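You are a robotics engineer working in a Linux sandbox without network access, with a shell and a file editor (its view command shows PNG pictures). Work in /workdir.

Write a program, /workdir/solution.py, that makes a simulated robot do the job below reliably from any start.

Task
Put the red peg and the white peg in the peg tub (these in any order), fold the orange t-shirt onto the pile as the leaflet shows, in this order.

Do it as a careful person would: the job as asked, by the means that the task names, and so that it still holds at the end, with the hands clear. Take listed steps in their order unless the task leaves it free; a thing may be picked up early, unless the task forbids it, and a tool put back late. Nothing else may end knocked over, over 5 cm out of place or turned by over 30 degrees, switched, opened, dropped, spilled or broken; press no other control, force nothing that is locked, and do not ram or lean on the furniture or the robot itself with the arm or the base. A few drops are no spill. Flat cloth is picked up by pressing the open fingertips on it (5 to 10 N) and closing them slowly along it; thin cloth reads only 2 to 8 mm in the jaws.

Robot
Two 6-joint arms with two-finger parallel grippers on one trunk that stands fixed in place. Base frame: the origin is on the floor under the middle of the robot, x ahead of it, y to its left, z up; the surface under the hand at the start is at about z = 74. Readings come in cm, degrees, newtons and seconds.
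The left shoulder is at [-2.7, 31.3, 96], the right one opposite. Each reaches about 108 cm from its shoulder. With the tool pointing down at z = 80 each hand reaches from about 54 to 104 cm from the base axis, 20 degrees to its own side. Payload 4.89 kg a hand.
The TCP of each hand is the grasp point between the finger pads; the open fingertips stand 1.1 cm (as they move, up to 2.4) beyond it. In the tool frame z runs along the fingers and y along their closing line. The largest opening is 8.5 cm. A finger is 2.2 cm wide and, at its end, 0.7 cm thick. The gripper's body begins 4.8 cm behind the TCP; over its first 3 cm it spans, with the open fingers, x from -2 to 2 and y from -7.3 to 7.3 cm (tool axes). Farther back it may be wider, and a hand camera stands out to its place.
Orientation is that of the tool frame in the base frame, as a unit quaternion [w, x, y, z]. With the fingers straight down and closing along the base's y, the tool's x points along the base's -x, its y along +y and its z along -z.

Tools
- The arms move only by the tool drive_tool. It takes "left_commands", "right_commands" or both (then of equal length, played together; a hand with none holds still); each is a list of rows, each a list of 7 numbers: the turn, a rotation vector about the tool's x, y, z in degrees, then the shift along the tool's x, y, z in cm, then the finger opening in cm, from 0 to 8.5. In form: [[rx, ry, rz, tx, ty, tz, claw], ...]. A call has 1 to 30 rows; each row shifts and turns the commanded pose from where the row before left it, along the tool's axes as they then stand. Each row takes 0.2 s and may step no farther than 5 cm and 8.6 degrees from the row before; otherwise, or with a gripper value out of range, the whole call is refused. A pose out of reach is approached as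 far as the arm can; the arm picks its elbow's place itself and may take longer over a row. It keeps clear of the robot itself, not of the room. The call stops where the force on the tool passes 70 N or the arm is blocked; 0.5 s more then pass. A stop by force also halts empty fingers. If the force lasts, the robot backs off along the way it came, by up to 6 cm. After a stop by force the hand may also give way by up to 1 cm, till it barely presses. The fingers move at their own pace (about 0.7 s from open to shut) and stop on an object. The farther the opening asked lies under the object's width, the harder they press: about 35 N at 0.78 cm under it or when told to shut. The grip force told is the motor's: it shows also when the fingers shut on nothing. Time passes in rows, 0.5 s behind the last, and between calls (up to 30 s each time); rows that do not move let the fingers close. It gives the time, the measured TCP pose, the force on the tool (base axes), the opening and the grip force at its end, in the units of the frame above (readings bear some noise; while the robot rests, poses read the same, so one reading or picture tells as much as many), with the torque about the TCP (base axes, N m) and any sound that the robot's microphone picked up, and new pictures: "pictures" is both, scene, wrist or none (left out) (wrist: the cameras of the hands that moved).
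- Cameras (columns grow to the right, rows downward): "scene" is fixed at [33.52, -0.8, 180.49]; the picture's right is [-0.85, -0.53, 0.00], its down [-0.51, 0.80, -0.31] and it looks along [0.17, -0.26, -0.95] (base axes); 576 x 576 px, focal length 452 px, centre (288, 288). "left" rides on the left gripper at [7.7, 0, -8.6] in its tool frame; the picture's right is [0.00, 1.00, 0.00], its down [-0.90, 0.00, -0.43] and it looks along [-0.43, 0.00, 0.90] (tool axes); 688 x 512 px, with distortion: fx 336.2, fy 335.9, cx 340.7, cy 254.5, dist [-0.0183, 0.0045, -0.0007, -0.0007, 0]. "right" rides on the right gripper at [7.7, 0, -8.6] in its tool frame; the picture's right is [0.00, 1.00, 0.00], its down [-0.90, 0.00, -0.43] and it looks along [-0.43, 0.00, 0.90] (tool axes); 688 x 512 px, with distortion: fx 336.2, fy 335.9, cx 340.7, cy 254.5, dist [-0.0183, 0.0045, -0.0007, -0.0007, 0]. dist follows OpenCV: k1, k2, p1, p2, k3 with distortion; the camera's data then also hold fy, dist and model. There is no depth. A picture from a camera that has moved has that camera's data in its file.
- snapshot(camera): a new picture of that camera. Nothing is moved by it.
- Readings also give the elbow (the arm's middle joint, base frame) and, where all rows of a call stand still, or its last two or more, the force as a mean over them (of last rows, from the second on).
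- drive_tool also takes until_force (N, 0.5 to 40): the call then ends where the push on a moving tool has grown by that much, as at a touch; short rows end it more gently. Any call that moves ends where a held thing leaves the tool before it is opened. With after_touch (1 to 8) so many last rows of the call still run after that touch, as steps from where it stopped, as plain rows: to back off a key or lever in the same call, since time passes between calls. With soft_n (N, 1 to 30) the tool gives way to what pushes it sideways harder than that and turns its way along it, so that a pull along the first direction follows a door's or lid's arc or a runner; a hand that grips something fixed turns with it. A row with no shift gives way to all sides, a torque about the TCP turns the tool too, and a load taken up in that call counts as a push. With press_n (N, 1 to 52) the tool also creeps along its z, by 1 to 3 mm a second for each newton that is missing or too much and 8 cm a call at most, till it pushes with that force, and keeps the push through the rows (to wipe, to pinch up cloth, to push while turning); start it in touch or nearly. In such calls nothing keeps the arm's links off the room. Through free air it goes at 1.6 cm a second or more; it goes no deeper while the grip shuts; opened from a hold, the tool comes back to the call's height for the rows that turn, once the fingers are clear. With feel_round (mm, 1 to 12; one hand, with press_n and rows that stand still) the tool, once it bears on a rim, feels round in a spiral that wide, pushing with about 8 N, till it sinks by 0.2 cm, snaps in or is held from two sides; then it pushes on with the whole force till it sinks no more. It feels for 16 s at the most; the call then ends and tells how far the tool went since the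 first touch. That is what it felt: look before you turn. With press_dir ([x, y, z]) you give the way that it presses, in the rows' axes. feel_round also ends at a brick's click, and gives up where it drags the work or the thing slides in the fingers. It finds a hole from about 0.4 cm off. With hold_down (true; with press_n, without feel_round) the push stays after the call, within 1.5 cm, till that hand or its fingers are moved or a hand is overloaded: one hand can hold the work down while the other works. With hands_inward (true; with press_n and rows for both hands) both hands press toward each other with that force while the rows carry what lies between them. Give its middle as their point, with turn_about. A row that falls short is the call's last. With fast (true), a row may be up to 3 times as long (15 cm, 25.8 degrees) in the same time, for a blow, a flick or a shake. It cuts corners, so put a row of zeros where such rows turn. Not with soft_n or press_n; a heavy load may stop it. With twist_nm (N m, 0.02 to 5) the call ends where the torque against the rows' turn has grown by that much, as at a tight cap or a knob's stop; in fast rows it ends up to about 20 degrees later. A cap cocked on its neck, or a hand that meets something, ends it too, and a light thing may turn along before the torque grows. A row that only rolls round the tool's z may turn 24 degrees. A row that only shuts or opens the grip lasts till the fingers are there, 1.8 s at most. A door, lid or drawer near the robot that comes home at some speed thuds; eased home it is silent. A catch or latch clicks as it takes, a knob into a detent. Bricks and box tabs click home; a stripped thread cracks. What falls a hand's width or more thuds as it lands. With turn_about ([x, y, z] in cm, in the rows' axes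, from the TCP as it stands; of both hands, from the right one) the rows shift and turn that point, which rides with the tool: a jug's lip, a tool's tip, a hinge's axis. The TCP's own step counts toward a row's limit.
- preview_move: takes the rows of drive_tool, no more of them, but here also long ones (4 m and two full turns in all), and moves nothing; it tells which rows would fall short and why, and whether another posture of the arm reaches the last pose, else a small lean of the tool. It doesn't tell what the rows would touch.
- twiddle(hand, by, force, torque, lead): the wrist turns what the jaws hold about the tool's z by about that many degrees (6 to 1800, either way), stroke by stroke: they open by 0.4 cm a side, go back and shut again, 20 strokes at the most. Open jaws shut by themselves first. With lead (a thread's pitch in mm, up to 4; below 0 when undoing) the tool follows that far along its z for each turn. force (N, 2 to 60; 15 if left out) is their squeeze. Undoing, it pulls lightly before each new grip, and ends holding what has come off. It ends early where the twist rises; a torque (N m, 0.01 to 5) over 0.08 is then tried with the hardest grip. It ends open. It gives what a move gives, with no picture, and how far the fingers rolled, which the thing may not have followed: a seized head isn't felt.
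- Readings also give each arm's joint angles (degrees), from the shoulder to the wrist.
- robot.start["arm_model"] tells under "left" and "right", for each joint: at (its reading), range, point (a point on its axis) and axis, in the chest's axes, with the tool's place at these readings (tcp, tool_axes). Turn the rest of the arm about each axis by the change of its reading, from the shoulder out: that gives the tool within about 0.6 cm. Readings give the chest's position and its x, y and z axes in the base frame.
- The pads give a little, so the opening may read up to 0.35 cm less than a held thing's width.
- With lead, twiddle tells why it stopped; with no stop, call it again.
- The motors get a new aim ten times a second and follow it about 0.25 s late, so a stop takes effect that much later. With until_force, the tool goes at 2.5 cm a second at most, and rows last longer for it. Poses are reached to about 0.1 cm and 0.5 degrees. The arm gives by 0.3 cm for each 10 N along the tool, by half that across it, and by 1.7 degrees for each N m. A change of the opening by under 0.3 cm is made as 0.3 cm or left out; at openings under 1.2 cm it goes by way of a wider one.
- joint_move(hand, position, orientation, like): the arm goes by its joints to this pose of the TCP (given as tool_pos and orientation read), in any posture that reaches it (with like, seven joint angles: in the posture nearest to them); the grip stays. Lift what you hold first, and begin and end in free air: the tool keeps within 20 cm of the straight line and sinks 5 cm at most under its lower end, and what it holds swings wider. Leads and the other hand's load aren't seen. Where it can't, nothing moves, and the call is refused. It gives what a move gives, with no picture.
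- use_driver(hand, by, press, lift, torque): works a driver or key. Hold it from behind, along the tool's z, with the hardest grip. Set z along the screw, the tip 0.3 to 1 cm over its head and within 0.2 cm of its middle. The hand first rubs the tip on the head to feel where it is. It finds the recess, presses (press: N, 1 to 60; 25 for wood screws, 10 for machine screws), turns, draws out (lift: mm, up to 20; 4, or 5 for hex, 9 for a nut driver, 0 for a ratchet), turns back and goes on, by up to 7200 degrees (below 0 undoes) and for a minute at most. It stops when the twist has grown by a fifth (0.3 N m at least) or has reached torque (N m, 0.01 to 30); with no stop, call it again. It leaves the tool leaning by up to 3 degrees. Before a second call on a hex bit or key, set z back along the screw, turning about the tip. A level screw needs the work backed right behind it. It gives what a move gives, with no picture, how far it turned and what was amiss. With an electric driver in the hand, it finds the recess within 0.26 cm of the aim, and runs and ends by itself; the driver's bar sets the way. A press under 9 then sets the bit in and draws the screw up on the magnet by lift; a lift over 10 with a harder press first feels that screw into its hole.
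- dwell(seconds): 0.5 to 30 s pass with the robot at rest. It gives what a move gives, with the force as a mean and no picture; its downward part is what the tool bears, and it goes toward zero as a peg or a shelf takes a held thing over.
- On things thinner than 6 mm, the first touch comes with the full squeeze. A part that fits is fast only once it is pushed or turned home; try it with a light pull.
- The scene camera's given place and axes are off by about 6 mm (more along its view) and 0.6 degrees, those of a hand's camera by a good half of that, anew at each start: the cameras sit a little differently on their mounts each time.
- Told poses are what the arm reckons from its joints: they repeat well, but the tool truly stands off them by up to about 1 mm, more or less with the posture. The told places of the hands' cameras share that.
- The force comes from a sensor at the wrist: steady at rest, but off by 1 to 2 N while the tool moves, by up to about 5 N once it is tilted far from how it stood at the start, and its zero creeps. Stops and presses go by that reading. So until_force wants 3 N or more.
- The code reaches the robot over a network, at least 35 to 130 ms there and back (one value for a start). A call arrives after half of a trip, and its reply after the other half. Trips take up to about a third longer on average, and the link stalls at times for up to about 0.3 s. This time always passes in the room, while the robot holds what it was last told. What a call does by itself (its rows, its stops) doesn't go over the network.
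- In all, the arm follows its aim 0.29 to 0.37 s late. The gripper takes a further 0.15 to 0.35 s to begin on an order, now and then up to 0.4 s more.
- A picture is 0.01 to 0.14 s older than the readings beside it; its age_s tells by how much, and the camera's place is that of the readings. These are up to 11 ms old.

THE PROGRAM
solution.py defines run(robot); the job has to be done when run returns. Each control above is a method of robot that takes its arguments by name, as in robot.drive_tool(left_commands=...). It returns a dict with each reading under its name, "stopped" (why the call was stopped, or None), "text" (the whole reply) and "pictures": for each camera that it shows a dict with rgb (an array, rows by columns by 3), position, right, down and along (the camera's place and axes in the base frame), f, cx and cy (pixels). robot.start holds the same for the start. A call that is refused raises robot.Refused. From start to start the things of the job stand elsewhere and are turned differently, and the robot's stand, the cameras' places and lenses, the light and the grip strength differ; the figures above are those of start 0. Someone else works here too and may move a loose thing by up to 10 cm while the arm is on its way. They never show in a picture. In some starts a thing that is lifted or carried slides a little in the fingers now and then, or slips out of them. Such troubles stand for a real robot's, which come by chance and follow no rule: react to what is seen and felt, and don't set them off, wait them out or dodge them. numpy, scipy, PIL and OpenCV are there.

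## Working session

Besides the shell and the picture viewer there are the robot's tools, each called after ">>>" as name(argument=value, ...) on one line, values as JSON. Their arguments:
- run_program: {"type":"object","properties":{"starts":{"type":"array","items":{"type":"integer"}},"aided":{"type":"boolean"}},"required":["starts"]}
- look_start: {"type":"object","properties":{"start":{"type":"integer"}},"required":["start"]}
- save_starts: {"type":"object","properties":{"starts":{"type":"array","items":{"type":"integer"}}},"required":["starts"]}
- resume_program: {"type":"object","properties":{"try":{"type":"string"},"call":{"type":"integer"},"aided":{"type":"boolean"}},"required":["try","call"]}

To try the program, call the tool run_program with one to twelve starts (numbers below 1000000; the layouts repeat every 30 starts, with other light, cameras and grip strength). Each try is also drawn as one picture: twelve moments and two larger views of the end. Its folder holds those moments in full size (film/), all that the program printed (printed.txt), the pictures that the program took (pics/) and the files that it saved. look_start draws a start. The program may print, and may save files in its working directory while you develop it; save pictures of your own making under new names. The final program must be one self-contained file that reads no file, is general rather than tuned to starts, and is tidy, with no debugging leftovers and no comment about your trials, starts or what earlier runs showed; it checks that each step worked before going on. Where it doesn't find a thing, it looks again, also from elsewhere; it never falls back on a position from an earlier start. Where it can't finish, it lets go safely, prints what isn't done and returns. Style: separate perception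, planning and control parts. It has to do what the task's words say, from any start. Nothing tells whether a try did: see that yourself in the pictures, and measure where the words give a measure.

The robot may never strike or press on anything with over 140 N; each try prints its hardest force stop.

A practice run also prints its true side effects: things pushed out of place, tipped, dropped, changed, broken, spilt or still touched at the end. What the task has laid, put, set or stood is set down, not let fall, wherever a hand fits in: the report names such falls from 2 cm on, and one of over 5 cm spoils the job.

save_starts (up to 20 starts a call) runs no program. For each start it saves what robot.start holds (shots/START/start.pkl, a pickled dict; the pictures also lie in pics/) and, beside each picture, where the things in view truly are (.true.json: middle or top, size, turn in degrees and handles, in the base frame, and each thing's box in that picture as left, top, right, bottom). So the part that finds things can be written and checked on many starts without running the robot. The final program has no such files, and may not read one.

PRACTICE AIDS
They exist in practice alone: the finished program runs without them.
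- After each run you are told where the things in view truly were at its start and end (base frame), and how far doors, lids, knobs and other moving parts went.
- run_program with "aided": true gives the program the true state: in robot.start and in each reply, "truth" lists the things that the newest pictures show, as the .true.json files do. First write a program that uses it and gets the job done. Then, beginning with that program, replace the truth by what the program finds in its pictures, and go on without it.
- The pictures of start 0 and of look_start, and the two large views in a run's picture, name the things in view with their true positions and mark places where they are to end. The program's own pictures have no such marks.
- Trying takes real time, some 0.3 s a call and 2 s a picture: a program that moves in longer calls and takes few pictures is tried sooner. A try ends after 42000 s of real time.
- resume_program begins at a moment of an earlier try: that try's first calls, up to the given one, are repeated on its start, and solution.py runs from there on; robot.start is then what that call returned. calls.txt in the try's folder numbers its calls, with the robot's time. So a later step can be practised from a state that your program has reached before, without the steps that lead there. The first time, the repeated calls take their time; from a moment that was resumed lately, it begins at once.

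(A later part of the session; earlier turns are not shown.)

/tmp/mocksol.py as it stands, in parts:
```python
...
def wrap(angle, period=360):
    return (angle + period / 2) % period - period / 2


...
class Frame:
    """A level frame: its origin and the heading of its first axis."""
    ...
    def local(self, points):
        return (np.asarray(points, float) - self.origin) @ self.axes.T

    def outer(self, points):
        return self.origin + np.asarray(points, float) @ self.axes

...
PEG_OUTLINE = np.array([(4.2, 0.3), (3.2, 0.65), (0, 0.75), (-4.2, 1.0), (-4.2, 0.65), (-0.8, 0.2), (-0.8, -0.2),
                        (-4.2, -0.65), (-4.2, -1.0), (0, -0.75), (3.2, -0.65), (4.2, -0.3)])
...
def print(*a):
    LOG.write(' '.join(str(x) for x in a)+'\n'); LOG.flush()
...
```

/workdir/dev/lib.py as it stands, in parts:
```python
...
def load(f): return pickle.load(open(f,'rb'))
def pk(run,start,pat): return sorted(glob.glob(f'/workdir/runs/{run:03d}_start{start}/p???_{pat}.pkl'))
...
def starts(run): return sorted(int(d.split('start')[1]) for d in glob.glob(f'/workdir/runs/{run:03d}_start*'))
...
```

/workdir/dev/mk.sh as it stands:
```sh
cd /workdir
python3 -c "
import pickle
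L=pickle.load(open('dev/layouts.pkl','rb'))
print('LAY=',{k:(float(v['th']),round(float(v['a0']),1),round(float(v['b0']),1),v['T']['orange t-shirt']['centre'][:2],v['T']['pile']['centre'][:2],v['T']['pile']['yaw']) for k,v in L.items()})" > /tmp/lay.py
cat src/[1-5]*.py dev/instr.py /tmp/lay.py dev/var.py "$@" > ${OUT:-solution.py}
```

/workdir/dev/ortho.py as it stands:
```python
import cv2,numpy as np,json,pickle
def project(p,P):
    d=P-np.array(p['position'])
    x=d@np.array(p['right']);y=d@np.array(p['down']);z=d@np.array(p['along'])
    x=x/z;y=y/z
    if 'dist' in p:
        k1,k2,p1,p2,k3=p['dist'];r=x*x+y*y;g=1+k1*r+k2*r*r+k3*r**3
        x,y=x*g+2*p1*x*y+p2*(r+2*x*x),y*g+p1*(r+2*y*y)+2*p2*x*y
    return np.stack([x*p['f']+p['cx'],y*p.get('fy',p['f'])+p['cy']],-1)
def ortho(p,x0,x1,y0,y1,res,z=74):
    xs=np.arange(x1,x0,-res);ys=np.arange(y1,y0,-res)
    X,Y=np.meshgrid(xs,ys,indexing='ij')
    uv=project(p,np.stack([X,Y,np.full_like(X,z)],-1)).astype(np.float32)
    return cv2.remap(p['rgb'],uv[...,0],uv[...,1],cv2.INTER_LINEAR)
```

```bash
cd /workdir; grep -e PEG -e stowing runs/013_start159/log.txt | head -8; cat > /tmp/a.py <<'E'
from lib import *
np.set_printoptions(precision=1,suppress=True,linewidth=200)
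for run in (10,12,13):
  for s in starts(run):
    last=None
    for f in pk(run,s,'peg_*'):
        T=load(f)['truth']
        if 'red peg' in T and 'white peg' in T and T['white peg']['centre'][2]>3 and T['red peg']['centre'][2]>3:
            r,w=T['red peg'],T['white peg']
            A=Frame(r['centre'][:2],r['yaw']).outer(PEG_OUTLINE);B=Frame(w['centre'][:2],w['yaw']).outer(PEG_OUTLINE)
            k=(np.round(Frame(w['centre'][:2],w['yaw']).local(r['centre'][:2]),0).tolist(),round(wrap(r['yaw']-w['yaw'],180)))
            if k!=last: print(run,s,k,end='; ')
            last=k
E
dev/py /tmp/a.py; cat dev/mock1.py | head -150; cat dev/mockall.sh
```

```text
PEG white [18.1, -12.8] 260.0 4.2 true [18.3, -12.3, 5.0] -99.0
stowing the pegs: the peg is not between the fingers
PEG white [15.1, -12.8] 258.0 4.2 true [15.2, -12.3, 5.0] -103.0
stowing the pegs: the peg is not between the fingers
PEG white [15.1, -12.8] 258.0 4.2 true [15.2, -12.3, 5.0] -103.0
stowing the pegs: the peg is not between the fingers
PEG white [15.1, -12.6] 258.0 4.2 true [15.2, -12.3, 5.0] -103.0
stowing the pegs: the peg is not between the fingers
10 0 ([-2.0, -7.0], 20); 10 0 ([9.0, -31.0], 22); 10 1 ([-2.0, -7.0], 20); 10 1 ([9.0, -30.0], 24); 10 2 ([-2.0, -7.0], 20); 10 2 ([0.0, -11.0], 15); 10 2 ([11.0, -28.0], 37); 10 4 ([-2.0, -7.0], 20); 10 4 ([4.0, -28.0], 26); 10 6 ([-2.0, -7.0], 20); 10 6 ([4.0, -7.0], 20); 10 6 ([6.0, -30.0], 20); 10 10 ([-2.0, -7.0], 20); 10 10 ([13.0, -25.0], 39); 10 12 ([-2.0, -7.0], 20); 10 12 ([11.0, -29.0], 37); 10 13 ([-2.0, -7.0], 20); 10 13 ([3.0, -29.0], 27); 10 17 ([-2.0, -7.0], 20); 10 17 ([6.0, -30.0], 18); 10 20 ([-2.0, -7.0], 20); 10 20 ([-17.0, -27.0], -6); 10 25 ([-2.0, -7.0], 20); 10 25 ([14.0, -25.0], 39); 10 29 ([-2.0, -7.0], 20); 10 29 ([-5.0, -30.0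], 7); 12 120 ([-2.0, -7.0], 20); 12 120 ([9.0, -31.0], 23); 12 121 ([-2.0, -7.0], 20); 12 121 ([10.0, -31.0], 27); 12 122 ([-2.0, -7.0], 20); 12 122 ([-2.0, -11.0], 23); 12 122 ([12.0, -28.0], 39); 12 124 ([-2.0, -7.0], 20); 12 124 ([3.0, -28.0], 23); 12 126 ([-2.0, -7.0], 20); 12 126 ([0.0, -11.0], 19); 12 126 ([-0.0, -11.0], 18); 12 126 ([5.0, -30.0], 18); 12 130 ([-2.0, -7.0], 20); 12 130 ([-5.0, -11.0], 12); 12 130 ([12.0, -25.0], 37); 12 132 ([-2.0, -7.0], 20); 12 132 ([11.0, -29.0], 37); 12 134 ([-2.0, -7.0], 20); 12 134 ([15.0, -26.0], 47); 12 137 ([-2.0, -7.0], 20); 12 137 ([5.0, -30.0], 17); 12 140 ([-2.0, -7.0], 20); 12 140 ([-18.0, -26.0], -8); 12 145 ([-2.0, -7.0], 20); 12 145 ([15.0, -24.0], 42); 12 149 ([-2.0, -7.0], 20); 12 149 ([-3.0, -30.0], 10); 13 150 ([-2.0, -7.0], 20); 13 150 ([10.0, -31.0], 25); 13 151 ([-2.0, -7.0], 20); 13 151 ([11.0, -31.0], 27); 13 152 ([-2.0, -7.0], 20); 13 152 ([12.0, -29.0], 39); 13 157 ([-2.0, -7.0], 20); 13 157 ([-0.0, -30.0], 23); 13 159 ([-2.0, -7.0], 20); 13 159 ([-2.0, -4.0], 24); 13 163 ([-2.0, -7.0], 20); 13 163 ([4.0, -29.0], 27); 13 164 ([-2.0, -7.0], 20); 13 164 ([14.0, -26.0], 45); 13 167 ([-2.0, -7.0], 20); 13 167 ([6.0, -30.0], 16); 13 168 ([-2.0, -7.0], 20); 13 168 ([-0.0, -27.0], 7); 13 170 ([-2.0, -7.0], 20); 13 170 ([-18.0, -26.0], -7); 13 175 ([-2.0, -7.0], 20); 13 175 ([15.0, -24.0], 40); 13 179 ([-2.0, -7.0], 20); 13 179 ([-3.0, -31.0], 10); "kinematic mock: ideal shirt outlines by stage name"
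import sys,pickle,json,numpy as np,os,cv2
from scipy.spatial.transform import Rotation as Rot
LL=pickle.load(open('/workdir/dev/layouts.pkl','rb'))
HALF=[(0,15.65),(24.7,15.65),(24.3,19.7),(32.3,23.3),(38.2,13),(42,4.3),(40.7,0)]
def sym(h): return np.array(h+[(a,-b) for a,b in h[::-1]])
class Mock:
    class Refused(Exception): pass
    def __init__(s,i,mod):
        s.start=pickle.load(open(f'/workdir/shots/{i}/start.pkl','rb')); s.l=l=LL[i%30]; s.T=dict(l['T']); s.mod=mod; s.i=i; s.st=dict(s.start); s.gap=99
        s.F=mod['Frame'](l['u']*l['a0']+l['v']*l['b0'],l['th'])
        s.T['top']=[o for f in ('scene',) for o in json.load(open(f'/workdir/shots/{i}/pics/000_scene.true.json'))['things'] if 'top' in o][0]
        s.start['truth']=list(s.T.values())
    def drive_tool(s,**k):
        s.st=dict(s.st); n=0; M=s.mod; tr={}
        for h in ('left','right'):
            q=s.st[h+'_orientation']; p=np.array(s.st[h+'_tool_pos']);R=Rot.from_quat([*q[1:],q[0]]).as_matrix(); m=3 if k.get('fast') else 1
            rows=k.get(h+'_commands') or [[0]*6+[s.st[h+'_width']]]*len(k.get('left_commands') or k['right_commands']); n=len(rows); assert 1<=n<=30; tr[h]=[]
            for r in rows:
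                assert np.linalg.norm(r[:3])<=8.6*m and np.linalg.norm(r[3:6])<=5*m and 0<=r[6]<=8.5,r
                p=p+R@r[3:6];R=R@Rot.from_rotvec(r[:3],degrees=True).as_matrix(); tr[h].append((p,R))
            q=Rot.from_matrix(R).as_quat(); s.st[h+'_tool_pos']=p.round(2).tolist(); s.st[h+'_orientation']=[q[3],*q[:3]]; s.st[h+'_width']=max(.4,r[6])
        import arm
        for a,b in zip(tr['left'],tr['right']):
            A,B=arm.chain('left',*a),arm.chain('right',*b); g=arm.gap(A,B) if np.linalg.norm(a[0]-b[0])<40 else (99,)
            if g[0]<.8 or max(A['D'],B['D'])>81.2 or min(A['D'],B['D'])<19 or max(abs(A['roll']),abs(B['roll']))>172: print('  layout',s.i,M['TAG'][0],'t',round(s.st['time'],1),'gap',np.round(g,1),[(round(c['D'],1),round(c['roll'])) for c in (A,B)]); break
        s.st['time']+=n*.2+.6; s.st['stopped']=None
        return s.st
    def snapshot(s,camera):
        tag=s.mod['TAG'][0]; p=dict(s.start['pictures'][camera]); m=s.mod.get('JOB') and s.mod['JOB'][0].m or 25
        if camera!='scene':
            q=s.st[camera+'_orientation']; R=Rot.from_quat([*q[1:],q[0]]).as_matrix()
            p.update(position=np.array(s.st[camera+'_tool_pos'])+R@[7.7,0,-8.6],right=R[:,1],down=R@[-.9026,0,-.4306],along=R@[-.4306,0,.9026])
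        T=dict(s.T); sh=T['orange t-shirt']=dict(T['orange t-shirt']); z=74.4; strip=[(0,9.4),(39.5,9.4),(42,4.3),(40.7,0)]
        poly={'s1':sym([(2,15),(17,16),(22,22),(24,20)]),'s2':sym(HALF),'s3':np.array(HALF+[(a,-b) for a,b in strip[::-1]]),'s4':sym(strip),'s5':sym([(19.5,9.4)]+strip[1:])}.get(tag[:2])
        if poly is not None: poly=s.F.outer(poly+[2.3,m]); sh['own_corners']=[[*poly[0],74],[*poly[-1],74]]
        elif tag[:2]=='s6': poly=s.F.outer(sym([(19.5,9.4)]+strip[1:])+[-16,-10]); z=79
        else:
            A,B=[np.array(c[:2]) for c in sh['own_corners'][2:]]; d=(A-B)/20.5; n=np.array([-d[1],d[0]]); poly=np.array([A+2*d,(A+B)/2+9*n,B-2*d,(A+B)/2-9*n])
        from ortho import project
        im=np.full_like(p['rgb'],(160,190,160)); cv2.fillPoly(im,[np.int32(project(p,np.column_stack([poly,[z]*len(poly)]))*8)],(220,120,50),cv2.LINE_AA,3); p['rgb']=im
        return dict(s.st,pictures={camera:p},truth=[v for k,v in T.items() if k not in('pile','pile0','leaflet','peg tub')])
sys.path.insert(0,'/workdir/dev')
for i in sys.argv[1:]:
    os.makedirs(f'/tmp/mock/{i}',exist_ok=True); os.chdir(f'/tmp/mock/{i}')
    mod={'__name__':'__main__'}; exec(compile(open('/workdir/solution.py').read(),'solution.py','exec'),mod); mod['pickle']=type('P',(),{'dump':staticmethod(lambda *a:None)})
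    m=Mock(int(i),mod); mod['run'](m); log=open('log.txt').read().splitlines()
    print(i,'done',round(m.st['time']),[l for l in log if 'TROUBLE' in l or 'no peg' in l],log[-6:] if any('Traceback' in l for l in log) else '',flush=True)
cd /workdir; OUT=/tmp/mocksol.py bash dev/mk.sh
printf '%s\n' "$@" | OMP_NUM_THREADS=1 xargs -P2 -n1 python3 -W ignore dev/mock2.py 2>&1 | cut -c1-260
```

```bash
cd /workdir; cp -r src old/src_013; cat dev/ed.py; cat dev/mock2.py; cat dev/py
```

```text
def sub(f,a,b,n=1):
    s=open(f).read(); assert s.count(a)>=1,(f,a); open(f,'w').write(s.replace(a,b) if n==0 else s.replace(a,b,n))
def between(f,a,b,new):
    s=open(f).read(); i=s.index(a); j=s.index(b,i) if b else len(s); open(f,'w').write(s[:i]+new+s[j:])
G,P,R,M,C,J=['/workdir/src/'+x for x in ('10_geometry.py','20_perception.py','30_routes.py','35_moves.py','40_control.py','50_job.py')]
I='/workdir/dev/instr.py'
"kinematic mock with drawn pictures"
import sys,pickle,json,numpy as np,os,cv2,time
sys.path.insert(0,'/workdir/dev')
from scipy.spatial.transform import Rotation as Rot
from ortho import project
import arm
LL=pickle.load(open('/workdir/dev/layouts.pkl','rb'))
HALF=[(0,15.75),(24.7,15.75),(24.3,19.7),(32.3,23.3),(38.2,13),(42,4.3),(40.7,0)]
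STRIP=[(0,9.4),(39.5,9.4),(42,4.3),(40.7,0)]
def sym(h,g=None): return np.array(h+[(a,-b) for a,b in (g or h)[::-1]],float)
class Mock:
    class Refused(Exception): pass
    def __init__(s,i,M):
        s.start=pickle.load(open(f'/workdir/shots/{i}/start.pkl','rb')); s.l=l=LL[i%30]; T=l['T']; s.M=M; s.i=i; s.st=dict(s.start); Frame=M['Frame']
        s.F=Frame(l['u']*l['a0']+l['v']*l['b0'],l['th']); fr=lambda o,d=0:Frame(np.array(o['centre'][:2]),o['yaw']+d)
        s.pile=fr(T['pile'],90); s.tub=fr(T['peg tub']) if 'peg tub' in T else Frame(s.F.outer([42,-4]),l['th']-95)
        s.pegs={c:[fr(T[c+' peg']) if c+' peg' in T else Frame(s.pile.outer([d,0]),s.pile.angle+80),5.5] for c,d in (('red',-3),('white',4))}
        A,B=[np.array(c[:2]) for c in T['orange t-shirt']['own_corners'][2:]]; d=(A-B)/20.5; n=np.array([-d[1],d[0]])
        s.shirt=np.array([A+2*d+n,A+2*d-n,(A+B)/2-9*n,B-2*d-n,B-2*d+n,(A+B)/2+9*n]); s.z=.8; s.sides=[HALF,HALF]
    def preview_move(s,**k): return dict(text='every row is in reach')
    def planned(s,p,job): s.job=job
    def done(s,p,H):
        M=s.M; tag=M['SHORT'].get(M['TAG'][0],M['TAG'][0]); R=p.move.result.frame; R=M['Frame'](R.outer([-{'s1':10*('spread' in p.legs),'s2':20,'s3':21,'s3t':21,'s4':11.2,'s5':11.2,'s6':11.2}.get(tag,0),0]),R.angle); out=lambda q:H.frame.outer(R.outer(q)); s.z=.5
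        if tag=='peg':
            h,=p.move.holds; c=min(s.pegs,key=lambda c:np.linalg.norm(s.pegs[c][0].origin-H.frame.outer(p.move.holds[h].point)))
            s.pegs[c]=[M['Frame'](out([0,0]),s.tub.angle),1.7]; s.z=.8
        elif tag=='s1':
            if 'spread' in p.legs: s.shirt=out(sym([(1.5,15.5),(0,14.5),(1,0)][::-1]+[(11,16),(16,22),(18,20),(17,0)]))
            else: s.shirt=s.shirt-s.shirt.mean(0)+out([0,0])
        elif tag=='s2': s.shirt=out(sym(HALF))
        elif tag=='s3':
            P=[R.local(k.point) for k in p.move.holds.values()]; side=int(s.sides[1] is not HALF and not getattr(s,'part',0)==-1)
            k=0 if side else 1
            if len(P)==1 and not getattr(s,'part',0):
                s.sides[k]=[(0,9.4),(10,9.4),(22,15),(24.3,17.7),(32.3,21.3),(38.2,13),(42,4.3),(40.7,0)] if P[0][0]<8 else [(0,5),(1.5,15.2),(6,15),(24,9.6),(39.5,9.4),(42,4.3),(40.7,0)]; s.part=-1 if k else 1
            else: s.sides[k]=STRIP if len(P)==2 else [(0,9.4),(16,11.4),(30,9.4),(39.5,9.4),(42,4.3),(40.7,0)]; s.part=0
            s.shirt=out(sym(*s.sides))
        elif tag=='s3t': s.sides=[x if x is HALF else STRIP for x in s.sides]; s.shirt=out(sym(*s.sides))
        elif tag=='s4': s.shirt=out(sym([(0,9.6),(20,9.6),(22.5,4.3),(21.2,0)])); s.z=1.3
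        elif tag in('s5','s6'):
            d=np.array(eval(os.environ.get('OFF','0,0')))*(tag=='s5'); s.shirt=out(d+sym([(0,9.6),(20,9.6),(22.5,4.3),(21.2,0)])); s.z=5.5; s.cat=out(d+sym([(0,3),(9,4)]))
    def drive_tool(s,**k):
        s.st=dict(s.st); n=0; M=s.M; tr={}
        for h in ('left','right'):
            q=s.st[h+'_orientation']; p=np.array(s.st[h+'_tool_pos']);R=Rot.from_quat([*q[1:],q[0]]).as_matrix(); m=3 if k.get('fast') else 1
            rows=k.get(h+'_commands') or [[0]*6+[s.st[h+'_width']]]*len(k.get('left_commands') or k['right_commands']); n=len(rows); assert 1<=n<=30; tr[h]=[]
            for r in rows:
                assert np.linalg.norm(r[:3])<=8.6*m and np.linalg.norm(r[3:6])<=5*m and 0<=r[6]<=8.5,r
                p=p+R@r[3:6];R=R@Rot.from_rotvec(r[:3],degrees=True).as_matrix(); tr[h].append((p,R))
            q=Rot.from_matrix(R).as_quat(); s.st[h+'_tool_pos']=p.round(2).tolist(); s.st[h+'_orientation']=[q[3],*q[:3]]; s.st[h+'_width']=1.8 if r[6]==.8 else max(.4,r[6])
        for a,b in zip(tr['left'],tr['right']):
            A,B=arm.chain('left',*a),arm.chain('right',*b); g=arm.gap(A,B) if np.linalg.norm(a[0]-b[0])<45 else (99,)
            if g[0]<.8 or max(A['D'],B['D'])>81.2 or min(A['D'],B['D'])<19 or max(abs(A['roll']),abs(B['roll']))>172: print('  layout',s.i,M['TAG'][0],'t',round(s.st['time'],1),'gap',np.round(g,1),[(round(c['D'],1),round(c['roll'])) for c in (A,B)]); break
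        s.st['time']+=n*.2+.6; s.st['stopped']=None; s.st['text']=''
        return s.st
    def snapshot(s,camera):
        p=dict(s.start['pictures'][camera]); M=s.M
        if camera!='scene':
            q=s.st[camera+'_orientation']; R=Rot.from_quat([*q[1:],q[0]]).as_matrix()
            p.update(position=np.array(s.st[camera+'_tool_pos'])+R@[7.7,0,-8.6],right=R[:,1],down=R@[-.9026,0,-.4306],along=R@[-.4306,0,.9026])
        im=np.full_like(p['rgb'],(170,170,170)); q={k:v for k,v in p.items() if k!='dist'}
        def draw(poly,z,col):
            P=np.column_stack([poly,[74+z]*len(poly)]); P=np.concatenate([np.linspace(a,b,30) for a,b in zip(P,np.roll(P,-1,0))])
            P=P[(P-p['position'])@np.array(p['along'])>3]
            if len(P): cv2.fillPoly(im,[np.int32(project(q,P)*8)],col,cv2.LINE_AA,3)
        box=lambda a,b:np.array([[a,b],[a,-b],[-a,-b],[-a,b]])
        draw(s.F.outer(box(42,65)+[42,20]),0,(160,190,160)); draw(s.pile.outer(box(10.65,8.9)),4.2,(50,90,170)); draw(s.tub.outer(box(7,5.5)),5,(220,190,40))
        draw(s.shirt,s.z,(220,120,50))
        if hasattr(s,'cat'): draw(s.cat,s.z,(230,225,220))
        for c,(f,z) in s.pegs.items(): draw(f.outer(M['PEG_OUTLINE']),z,(200,40,40) if c=='red' else (240,240,235))
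        p['rgb']=im
        if os.environ.get('PICS'): cv2.imwrite(f"m{M['NPIC'][0]+1:03d}.png",im[...,::-1])
        return dict(s.st,pictures={camera:p})
for i in sys.argv[1:]:
    os.makedirs(f'/tmp/mock/{i}',exist_ok=True); os.chdir(f'/tmp/mock/{i}'); t=time.time()
    M={'__name__':'__main__'}; exec(compile(open('/tmp/mocksol.py').read(),'/tmp/mocksol.py','exec'),M); M['V'].update(eval(os.environ.get('V','{}')))
    m=Mock(int(i),M); M['MOCK'].append(m); M['run'](m); log=open('log.txt').read().splitlines()
    plans=' '.join(w[1]+':'+(w[4]+('/'+w[6] if float(w[6]) else '') if w[3]=='cost' else 'NONE')+(f'({w[-1]})' if float(w[-1][:-1])>8 else '') for w in (l.split() for l in log if l.startswith('   plan')))
    print(i,'t',round(m.st['time']),'cpu',round(time.time()-t),plans,*['\n     '+l for l in log if not l.startswith((' ','MEAS','PILE','PEG','LAYOUT','END'))],*(['\n'+l for l in log[-8:]] if any('Traceback' in l for l in log) else []),flush=True)
#!/bin/sh
PYTHONPATH=/workdir/dev:$PYTHONPATH OMP_NUM_THREADS=1 exec python3 -W ignore "$@"
```

```bash
cd /workdir; ls; wc -l src/*.py dev/*.py; cat src/10_geometry.py
```

```text
dev
old
pics
runs
shots
solution.py
src
start0
   181 src/10_geometry.py
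   307 src/20_perception.py
   254 src/30_routes.py
   260 src/35_moves.py
   137 src/40_control.py
   325 src/50_job.py
    35 dev/arm.py
   115 dev/base.py
    37 dev/chain.py
    35 dev/chain2.py
    26 dev/col.py
    15 dev/e1.py
    39 dev/e2.py
    65 dev/e3.py
    18 dev/e4.py
   196 dev/e5.py
    13 dev/e6.py
     6 dev/ed.py
   124 dev/instr.py
    36 dev/layouts.py
    52 dev/lib.py
    25 dev/mock0.py
    48 dev/mock1.py
    79 dev/mock2.py
    14 dev/ortho.py
    19 dev/sheet.py
    17 dev/t_layout.py
    13 dev/var.py
  2491 total
import re
from collections import namedtuple
from dataclasses import dataclass, replace
from itertools import product

import cv2
import numpy as np
from scipy.ndimage import convolve1d
from scipy.spatial.distance import cdist
from scipy.spatial.transform import Rotation

# Lengths are in cm and angles in degrees. Work is planned in the table's frame:
# a runs inward from its near edge, b to the left, h up from its top.

HANDS = ('left', 'right')
SIDE = {'left': 1, 'right': -1}
TABLE_Z = 74.0
UP = np.array([0., 0., 1.])


class Trouble(Exception):
    """A step could not be planned or did not work."""


# ---------------------------------------------------------------- geometry

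def unit(v):
    v = np.asarray(v, float)
    return v / np.linalg.norm(v, axis=-1, keepdims=True)


def heading(v):
    return float(np.degrees(np.arctan2(v[1], v[0])))


def towards(angle):
    return np.array([np.cos(np.radians(angle)), np.sin(np.radians(angle))])


def wrap(angle, period=360):
    return (angle + period / 2) % period - period / 2


@dataclass
class Frame:
    """A level frame: its origin and the heading of its first axis."""
    origin: np.ndarray
    angle: float

    @property
    def axes(self):
        return np.array([towards(self.angle), towards(self.angle + 90)])

    def local(self, points):
        return (np.asarray(points, float) - self.origin) @ self.axes.T

    def outer(self, points):
        return self.origin + np.asarray(points, float) @ self.axes

    def moved(self, shift):
        return Frame(self.origin + shift, self.angle)

    def direction(self, v):
        """A direction of the robot's base frame in this frame."""
        return np.append(self.axes @ np.asarray(v[:2], float), v[2])

    def place(self, p):
        """A point of the robot's base frame in this frame, with its height over the table."""
        return np.append(self.local(p[:2]), p[2] - TABLE_Z)


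@dataclass
class Box:
    """Something that stands on the table: its middle and heading, half its length and width, its height."""
    frame: Frame
    half: np.ndarray
    height: float

    @property
    def corners(self):
        return self.frame.outer(np.array([[1, 1], [1, -1], [-1, -1], [-1, 1]]) * self.half)

    def distance(self, points):
        return np.linalg.norm(np.maximum(0, np.abs(self.frame.local(points)) - self.half), axis=-1)


# ---------------------------------------------------------------- arm model
# A spot is [a, b, h, yaw, lean_a, lean_b]: where the fingertips are, the heading of the
# tool's -x (its camera is behind) and the way and angle by which the fingers lean.

FINGER_TIP = 2.4
FINGER_HALF_WIDTH = 1.1
HAND_CAMERA = np.array([7.7, 0., -8.6])
UPPER_ARM, FOREARM, WRIST_SIDE, WRIST_LINK, TOOL_LENGTH = 42.5, 39.2, 13.4, 10.0, 24.2
LONGEST, SHORTEST, MOST_ROLL, MOST_RISE = 80.8, 20.0, 163.0, 120.0
EASY_SPAN, FAST_SPAN = 78.0, 73.0
TRUNK_FRONT, TRUNK_TOP = 18.0, 11.0
# Spheres that cover the gripper: centre in tool axes, and radius.
TOOL_SPHERES = np.array([[0, 0, -26, 4.6], [0, 0, -20, 4.3], [0, 0, -15, 4.3], [0, 0, -10.5, 4.2],
                         [7.3, 0, -10, 2.9], [0, 4.4, -6, 2.2], [0, -4.4, -6, 2.2], [0, 0, -6, 2.2],
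                         [0, 0, -2, 2.0], [0, 0, 1, 2.0]])
UPPER_SPHERES, FINGER_SPHERES = 13, 2


def tool_poses(spots):
    """TCP positions and orientations of spots."""
    spots = np.atleast_2d(spots)
    yaw = np.radians(spots[:, 3])
    c, s, o = np.cos(yaw), np.sin(yaw), np.zeros(len(spots))
    down = np.array([[-c, -s, o], [-s, c, o], [o, o, o - 1]]).transpose(2, 0, 1)
    lean = Rotation.from_rotvec(np.stack([spots[:, 5], -spots[:, 4], o], 1), degrees=True)
    turn = lean.as_matrix() @ down
    clear = FINGER_HALF_WIDTH * np.abs(turn[:, 2, :1])
    return spots[:, :3] - FINGER_TIP * turn[:, :, 2] + clear * UP, turn


def spot_of(position, turn, yaw_near):
    """The spot of a TCP pose, with the yaw that is nearest to yaw_near."""
    along = turn[:, 2]
    level = np.hypot(*along[:2])
    lean = along[:2] / max(level, 1e-9) * np.degrees(np.arctan2(level, -along[2]))
    upright = Rotation.from_rotvec([-lean[1], lean[0], 0], degrees=True).as_matrix() @ turn
    yaw = yaw_near + wrap(heading(-upright[:, 0]) - yaw_near)
    tip = position + FINGER_TIP * along - FINGER_HALF_WIDTH * abs(turn[2, 0]) * UP
    return np.array([*tip, yaw, *lean])


class Arm:
    """Reach and bulk of one arm, in the given frame."""

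    def __init__(self, hand, frame):
        self.side = SIDE[hand]
        self.frame = frame
        self.base = frame.place([6.0, 42.0 * self.side, 96.0])
        self.ahead = -frame.angle

    def bearing(self, point):
        return self.ahead + wrap(heading(np.asarray(point[:2]) - self.base[:2]) - self.ahead)

    def distance(self, point):
        return float(np.linalg.norm(np.asarray(point[:2]) - self.base[:2]))

    def rest(self, outward):
        bearing = self.ahead + outward * self.side
        return np.array([*(self.base[:2] + 52 * towards(bearing)), 38, bearing, 0, 0])

    def posture(self, spots, easy=EASY_SPAN):
        """For each spot: how hard it is on the arm (inf if out of reach), and spheres over the arm."""
        spots = np.atleast_2d(spots)
        tcp, turn = tool_poses(spots)
        wrist3 = tcp - TOOL_LENGTH * turn[:, :, 2]
        out = wrist3 - self.base
        radius = np.hypot(out[:, 0], out[:, 1])
        swing = np.arctan2(out[:, 1], out[:, 0]) + self.side * np.arcsin(np.minimum(1, WRIST_SIDE / radius))
        forward = np.stack([np.cos(swing), np.sin(swing), 0 * swing], 1)
        left = np.cross(UP, forward)
        wrist2 = wrist3 - WRIST_LINK * unit(np.cross(turn[:, :, 2], left))
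        wrist1 = wrist2 + self.side * WRIST_SIDE * left
        span = np.linalg.norm(wrist1 - self.base, axis=1)
        rise = np.arctan2(wrist1[:, 2] - self.base[2], ((wrist1 - self.base) * forward).sum(1)) + np.arccos(
            np.clip((UPPER_ARM ** 2 + span ** 2 - FOREARM ** 2) / (2 * UPPER_ARM * span), -1, 1))
        elbow = self.base + UPPER_ARM * (forward * np.cos(rise)[:, None] + UP * np.sin(rise)[:, None])
        link = (wrist3 - wrist2) / WRIST_LINK
        roll = np.degrees(np.arctan2((turn[:, :, 0] * np.cross(turn[:, :, 2], link)).sum(1),
                                     -(turn[:, :, 0] * link).sum(1)))
        wound = spots[:, 3] - self.ahead - wrap(np.degrees(swing) - self.ahead)
        fine = ((span < LONGEST) & (span > SHORTEST) & (radius > 22) & (rise < np.radians(MOST_RISE))
                & (np.abs(roll) < MOST_ROLL) & (np.abs(wound) < 215) & ((np.abs(wound) < 120) | (wound * roll > 0)))
        strain = (np.maximum(0, span - easy) / 1.5) ** 2 + (np.maximum(0, 28 - np.minimum(span, radius)) / 5) ** 2

        inner = -self.side * 13.8 * left
        links = [(self.base + inner, self.base + 0 * inner, 2, 10.5), (self.base + inner, elbow + inner, 4, 7.5),
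                 (elbow, wrist1, 7, 4.4), (wrist1, wrist2, 3, 4.6), (wrist2, (wrist2 + wrist3) / 2, 2, 4.6)]
        centres = [p + (q - p) * t for p, q, count, _ in links for t in np.linspace(0, 1, count)]
        centres += [tcp + turn @ sphere[:3] for sphere in TOOL_SPHERES]
        centres = np.stack(centres, 1)
        radii = np.array([size for _, _, count, size in links for _ in range(count)] + list(TOOL_SPHERES[:, 3]))
        off_trunk = np.hypot(np.maximum(0, self.frame.outer(centres[:, :, :2])[:, :, 0] - TRUNK_FRONT),
                             np.maximum(0, centres[:, :, 2] - TRUNK_TOP))
        fine &= (off_trunk > radii)[:, UPPER_SPHERES:].all(1)
        return np.where(fine, strain, np.inf), centres, radii
```

```bash
cd /workdir; cat src/20_perception.py
```

```text
# ---------------------------------------------------------------- perception: maps and masks

PIXEL = 0.2
FINGER_ROW = 298
# Ranges of hue, and the least saturation and brightness.
Colour = namedtuple('Colour', 'low high saturation brightness')
ORANGE, YELLOW = Colour(10, 43, 0.40, 0.12), Colour(39, 70, 0.42, 0.2)
BLUE, RED = Colour(204, 232, 0.30, 0.08), Colour(-22, 9, 0.42, 0.15)


def disc(radius):
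    size = 2 * int(round(radius / PIXEL)) + 1
    return cv2.getStructuringElement(cv2.MORPH_ELLIPSE, (size, size))


def morph(mask, how, radius):
    return cv2.morphologyEx(mask.astype(np.uint8), how, disc(radius)) > 0


def filled(mask):
    outlines = cv2.findContours(mask.astype(np.uint8), cv2.RETR_EXTERNAL, cv2.CHAIN_APPROX_NONE)[0]
    return cv2.drawContours(np.zeros(mask.shape, np.uint8), outlines, -1, 1, -1) > 0


def area(mask):
    return np.count_nonzero(mask) * PIXEL ** 2


def hull(points):
    return cv2.convexHull(np.float32(points))[:, 0].astype(float)


class TopView:
    """A picture redrawn as a map of the level plane at some height over the table."""

    def __init__(self, picture, centre, half, height):
        steps = np.arange(half, -half, -PIXEL)
        self.grid = np.stack(np.meshgrid(centre[0] + steps, centre[1] + steps, indexing='ij'), -1)
        rays = np.dstack([self.grid, np.full(self.grid.shape[:2], height)]) - picture['position']
        depth = np.maximum(rays @ picture['along'], 1e-3)
        x, y = rays @ picture['right'] / depth, rays @ picture['down'] / depth
        k1, k2, p1, p2, k3 = picture.get('dist', (0,) * 5)
        r2 = np.minimum(x * x + y * y, 4)
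        gain = 1 + r2 * (k1 + r2 * (k2 + r2 * k3))
        column = picture['cx'] + picture['f'] * (x * gain + 2 * p1 * x * y + p2 * (r2 + 2 * x * x))
        row = picture['cy'] + picture.get('fy', picture['f']) * (y * gain + p1 * (r2 + 2 * y * y) + 2 * p2 * x * y)
        rows, columns = picture['rgb'].shape[:2]
        self.seen = ((r2 < 4) & (column >= 0) & (column <= columns - 1) & (row >= 0)
                     & (row <= (FINGER_ROW if picture['on_hand'] else rows - 1)))
        rgb = cv2.remap(picture['rgb'], np.float32(column), np.float32(row), cv2.INTER_LINEAR,
                        borderMode=cv2.BORDER_REPLICATE)
        self.rgb = cv2.GaussianBlur(np.float32(rgb) / 255, (0, 0), 0.7)
        self.hue, self.saturation, self.brightness = cv2.split(cv2.cvtColor(self.rgb, cv2.COLOR_RGB2HSV))

    def shows(self, colour):
        return (self.seen & ((self.hue - colour.low) % 360 < colour.high - colour.low)
                & (self.saturation > colour.saturation) & (self.brightness > colour.brightness))

    def shirt_colour(self):
        """The shirt's orange in this picture: the brighter that is, the nearer it comes to the tub's yellow."""
        mask = self.patch(ORANGE, 120)
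        hue = 0 if mask is None else np.median(self.hue[mask & self.shows(ORANGE)])
        return ORANGE._replace(high=max(36, hue + 8))

    def white_marks(self):
        """From 0 to 1: how much paler each point is than what lies round it."""
        pale = np.uint8(255 * self.rgb.min(-1))
        ground = cv2.medianBlur(pale, len(disc(3.2)))
        return np.clip((np.float32(pale) - ground) / (0.2 * np.percentile(pale[self.seen], 98) + 1), 0, 1)

    def patch(self, colour, least):
        """The mask of a patch of a colour with its holes filled: a large one near the middle of the map.
        None if there is none of at least so many square cm."""
        mask = filled(morph(morph(self.shows(colour), cv2.MORPH_CLOSE, 0.4), cv2.MORPH_OPEN, 0.4))
        _, labels, stats, middles = cv2.connectedComponentsWithStats(mask.astype(np.uint8))
        areas = stats[1:, cv2.CC_STAT_AREA] * PIXEL ** 2
        off = np.linalg.norm(middles[1:] - len(mask) / 2, axis=1) / len(mask)
        merit = np.where(areas >= least, np.minimum(areas, 4 * least) / (1 + (4 * off) ** 2), 0)
        return labels == 1 + merit.argmax() if merit.any() else None

    def whole(self, mask):
        """Whether a thing lies all within what the picture shows."""
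        unseen = ~self.seen
        unseen[[0, -1]] = unseen[:, [0, -1]] = True
        return not (morph(mask, cv2.MORPH_DILATE, 0.4) & unseen).any()

    def match(self, evidence, outline, angles, reach):
        """The frame, within reach of the map's middle, in which an outline best holds the evidence
        and has none round about it; and how well it does so, from 0 to 1."""
        size = int((np.linalg.norm(outline, axis=1).max() + 1.2) / PIXEL)
        seen = np.float32(self.seen)
        evidence = np.float32(evidence) * seen
        allowed = np.linalg.norm(self.grid - self.grid.mean((0, 1)), axis=-1) < reach
        best = (None, -1.0)
        for angle in angles:
            corners = (size - Frame(0, angle).outer(outline) / PIXEL)[:, ::-1]
            inside = cv2.fillPoly(np.zeros((2 * size + 1,) * 2, np.uint8), [np.int32(corners * 16)], 1, shift=4)
            round_about = morph(inside, cv2.MORPH_DILATE, 1.0) & ~morph(inside, cv2.MORPH_DILATE, 0.2)
            means = []
            for zone in np.float32([inside, round_about]):
                total, shown = (cv2.filter2D(image, -1, zone / zone.sum(), borderType=cv2.BORDER_CONSTANT)[allowed]
                                for image in (evidence, seen))
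                means.append(total / np.maximum(shown, max(0.1, 0.6 * shown.max())))
            score = means[0] - means[1]
            if score.max() > best[1]:
                best = (Frame(self.grid[allowed][score.argmax()], float(angle)), float(score.max()))
        return best


# ---------------------------------------------------------------- perception: the things

PILE_HEIGHT, TUB_HEIGHT, TUB_FLOOR, PEG_HEIGHT = 4.2, 5.0, 0.4, 1.6
PEG_OUTLINE = np.array([(4.2, 0.3), (3.2, 0.65), (0, 0.75), (-4.2, 1.0), (-4.2, 0.65), (-0.8, 0.2), (-0.8, -0.2),
                        (-4.2, -0.65), (-4.2, -1.0), (0, -0.75), (3.2, -0.65), (4.2, -0.3)])


def find_layout(picture):
    """From the scene camera: the middles of the pile and of the heap, and a frame on the table's edge."""
    view = TopView(picture, (50, -10), 75, 3.0)
    masks = [view.patch(colour, 120) for colour in (BLUE, view.shirt_colour())]
    if any(mask is None for mask in masks):
        return None
    pile, heap = (view.grid[mask].mean(0) for mask in masks)
    frame = table_frame(picture, pile, round(heading(heap - pile)) - 90, 25, (9, 24))
    return frame and (pile, heap, frame)


def table_frame(picture, pile, angle, spread, distances):
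    """A frame on the table's near edge, at one of some distances in front of the pile:
    the sharpest straight step from the grey floor or the dark front to the top."""
    view = TopView(picture, Frame(pile, angle).outer([0, 15]), 48, 0.0)
    red, green, blue = cv2.split(view.rgb)
    greenness = (green - (red + blue) / 2) / (red + green + blue + 0.05)
    bare = view.seen & (np.abs(Frame(pile, angle).local(view.grid) - [15, 20]) < [16, 12]).all(-1)
    if not bare.any():
        return None
    likeness = np.clip(np.minimum(1 + (greenness - np.median(greenness[bare])) / 0.025,
                                  (green / np.median(green[bare]) - 0.5) / 0.25), 0, 1)
    likeness[~view.seen] = np.nan
    inward = np.arange(-distances[1] - 1, 1 - distances[0], PIXEL)
    band = np.stack(np.meshgrid(inward, np.arange(-18, 50, 0.5), indexing='ij'), -1)
    best = (0.35, None)
    for trial in angle + np.arange(-spread, spread + 0.1, 0.5):
        cells = np.float32(view.grid[0, 0] - Frame(pile, trial).outer(band)) / PIXEL
        strip = cv2.remap(likeness, cells[..., 1], cells[..., 0], cv2.INTER_NEAREST, borderValue=np.nan)
        steps = convolve1d(strip, np.repeat([1, -1], 5) / 5, axis=0, mode='constant', cval=np.nan)
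        score = np.nansum(steps, 1) / np.maximum(np.isfinite(steps).sum(1), 50)
        if score.max() > best[0]:
            best = (score.max(), Frame(Frame(pile, trial).outer([inward[score.argmax()] + PIXEL / 2, 10]), trial))
    return best[1]


def upright_box(points, angle, height):
    """The box round some points whose sides follow their outline, headed within 45 degrees of angle."""
    outline = hull(points)
    edges = np.roll(outline, -1, 0) - outline
    lengths, headings = np.linalg.norm(edges, axis=1), np.array([heading(edge) for edge in edges])
    angle += wrap(cv2.minAreaRect(np.float32(points))[2] - angle, 90)
    for _ in range(3):
        off = wrap(headings - angle, 90)
        angle += np.average(off, weights=lengths * (np.abs(off) < 8) + 1e-6)
    low, high = np.percentile(Frame(0, angle).local(points), [0.1, 99.9], axis=0)
    return Box(Frame(Frame(0, angle).outer((low + high) / 2), angle), (high - low) / 2 + PIXEL / 2, height)


def find_box(picture, near, colour, least, height):
    view = TopView(picture, near, 28, height)
    mask = view.patch(colour, least)
    return upright_box(view.grid[mask], 0.0, height) if mask is not None and view.whole(mask) else None


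def find_pile(picture, near):
    """The pile's box, with its rounded edges, which lie in shade."""
    pile = find_box(picture, near, BLUE, 150, PILE_HEIGHT)
    return pile and replace(pile, half=pile.half + [0.8, 0.55])


def find_tub(picture, near):
    """The tub's box, headed along its length."""
    tub = find_box(picture, near, YELLOW, 80, TUB_HEIGHT)
    if tub and tub.half[1] > tub.half[0]:
        return Box(Frame(tub.frame.origin, tub.frame.angle + 90), tub.half[::-1], tub.height)
    return tub


def tub_shift(picture, tub):
    """How far the tub stands from where it was, by a picture that shows a part of it."""
    view = TopView(picture, tub.frame.origin, 22, tub.height)
    mask = view.patch(YELLOW, 25)
    if mask is None:
        return None
    frame, score = view.match(mask, tub.frame.local(tub.corners), tub.frame.angle + np.arange(-45, 46, 5), 12)
    return frame.origin - tub.frame.origin if score > 0.6 else None


def find_peg(picture, colour, near, reach, floor, angles=range(0, 360, 8)):
    """The frame of a peg that lies on a level floor, within reach of a point."""
    view = TopView(picture, near, reach + 6, floor + 0.8 * PEG_HEIGHT)
    if not view.seen.any():
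        return None
    evidence = view.shows(RED) if colour == 'red' else view.white_marks() * (view.saturation < 0.4)
    frame, _ = view.match(evidence, PEG_OUTLINE, angles, reach)
    frame, score = view.match(evidence, PEG_OUTLINE, frame.angle + np.arange(-6, 7, 2), reach)
    return frame if score > 0.45 else None


def peg_in_tub(picture, colour, tub):
    view = TopView(picture, tub.frame.origin, 10, TUB_FLOOR + PEG_HEIGHT)
    white = view.seen & (view.saturation < 0.38) & (view.brightness > 0.25)
    inside = (np.abs(tub.frame.local(view.grid)) < tub.half - 0.8).all(-1)
    return area((view.shows(RED) if colour == 'red' else white) & inside) > 3.5


# ---------------------------------------------------------------- perception: the shirt

def find_shirt(picture, near, height):
    """The points that the shirt covers, if it is all in view."""
    view = TopView(picture, near, 38, height)
    mask = view.patch(view.shirt_colour(), 150)
    return view.grid[mask] if mask is not None and view.whole(mask) else None


def find_packet(picture, near, height):
    """The points that the folded shirt covers, and whether its print shows."""
    view = TopView(picture, near, 38, height)
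    mask = view.patch(view.shirt_colour(), 150)
    if mask is None or not view.whole(mask):
        return None
    mask = cv2.fillConvexPoly(np.zeros(mask.shape, np.uint8), cv2.convexHull(cv2.findNonZero(np.uint8(mask))), 1) > 0
    pale = morph(mask, cv2.MORPH_ERODE, 1.6) & (view.saturation < 0.3)
    return view.grid[mask], area(morph(pale, cv2.MORPH_OPEN, 0.6)) > 15


def common(points, others):
    return points[np.isin(points @ [1, 1j], others @ [1, 1j])]


def extreme(points, direction):
    """The middle of the few points that lie farthest in a direction."""
    along = points @ unit(direction)
    return points[along > along.max() - 0.25].mean(0)


def extents(points, axis, stations):
    """The least and the greatest other coordinate of the points at each station along an axis."""
    rows = [points[np.abs(points[:, axis] - station) < 0.3, 1 - axis] for station in stations]
    return np.array([(row.min(), row.max()) if len(row) else (np.nan, np.nan) for row in rows]).T


def straight_line(x, y):
    """The slope and offset of the line that most of the points follow."""
    x, y = x[np.isfinite(y)], y[np.isfinite(y)]
    if len(x) < 8:
        raise Trouble('the shirt has no straight side')
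    line = np.polyfit(x, y, 1)
    for scale in (1.0, 0.5, 0.3, 0.3):
        line = np.polyfit(x, y, 1, w=1 / (1 + ((y - np.polyval(line, x)) / scale) ** 2))
    return line


def sleeve_ends(points):
    """The two ends of a heap's longest diameter, the left one first."""
    outline = hull(points)
    gaps = cdist(outline, outline)
    return sorted(outline[list(np.unravel_index(gaps.argmax(), gaps.shape))], key=lambda p: -p[1])


class Outline:
    """The shirt seen from above, in a frame that runs from the middle of its near end along its middle line.
    Its sides are straight for so far from that end. With a guide, only one side is: the one that lies
    so far to the left of the middle line."""

    def __init__(self, points, angle, straight, guide=None):
        self.frame = Frame(points.mean(0), angle)
        for _ in range(4):
            local = self.frame.local(points)
            near = np.percentile(local[:, 0], 2) - 0.5
            stations = np.arange(near + 3, min(near + straight, local[:, 0].max() - 4), 0.5)
            right, left = extents(local, 0, stations)
            middle = (left + right) / 2 if guide is None else (left if guide > 0 else right) - guide
            slope, offset = straight_line(stations, middle)
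            self.frame = Frame(self.frame.outer([near, offset + slope * near]),
                               self.frame.angle + np.degrees(np.arctan(slope)))
        self.width = float(np.nanmedian(left - right))
        near_end = extents(self.frame.local(points), 1, np.arange(-7, 7.1, 0.5))[0]
        self.frame.origin = self.frame.outer([np.nanmedian(near_end), 0])
        self.points = self.frame.local(points)
        self.length = float(self.points[:, 0].max())
        self.middle = Frame(self.frame.outer([self.length / 2, 0]), self.frame.angle)

    def corner(self, side):
        """A corner of the near end: where its line meets that of the side."""
        edge = side * np.nanmedian(self.edge(side, np.arange(1.5, 4.6, 0.5)))
        return np.array([np.nanmedian(extents(self.points, 1, edge - side * np.arange(1, 3.1, 0.5))[0]), edge])

    def edge(self, side, stations):
        """How far a side lies from the middle line at some distances from the near end."""
        return side * extents(self.points, 0, stations)[int(side > 0)]

    def lies_open(self):
        """Whether the body is spread with both shoulders out, whatever the sleeves do."""
        shoulders = extents(self.points, 1, np.array([-0.3, -0.2, 0.2, 0.3]) * self.width)[1]
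        sides = extents(self.points, 0, np.arange(2, 0.6 * self.width))
        return bool(self.length > 1.3 * self.width and shoulders.min() > 1.22 * self.width
                    and np.abs(np.abs(sides) - self.width / 2).max() < 1.3)
```

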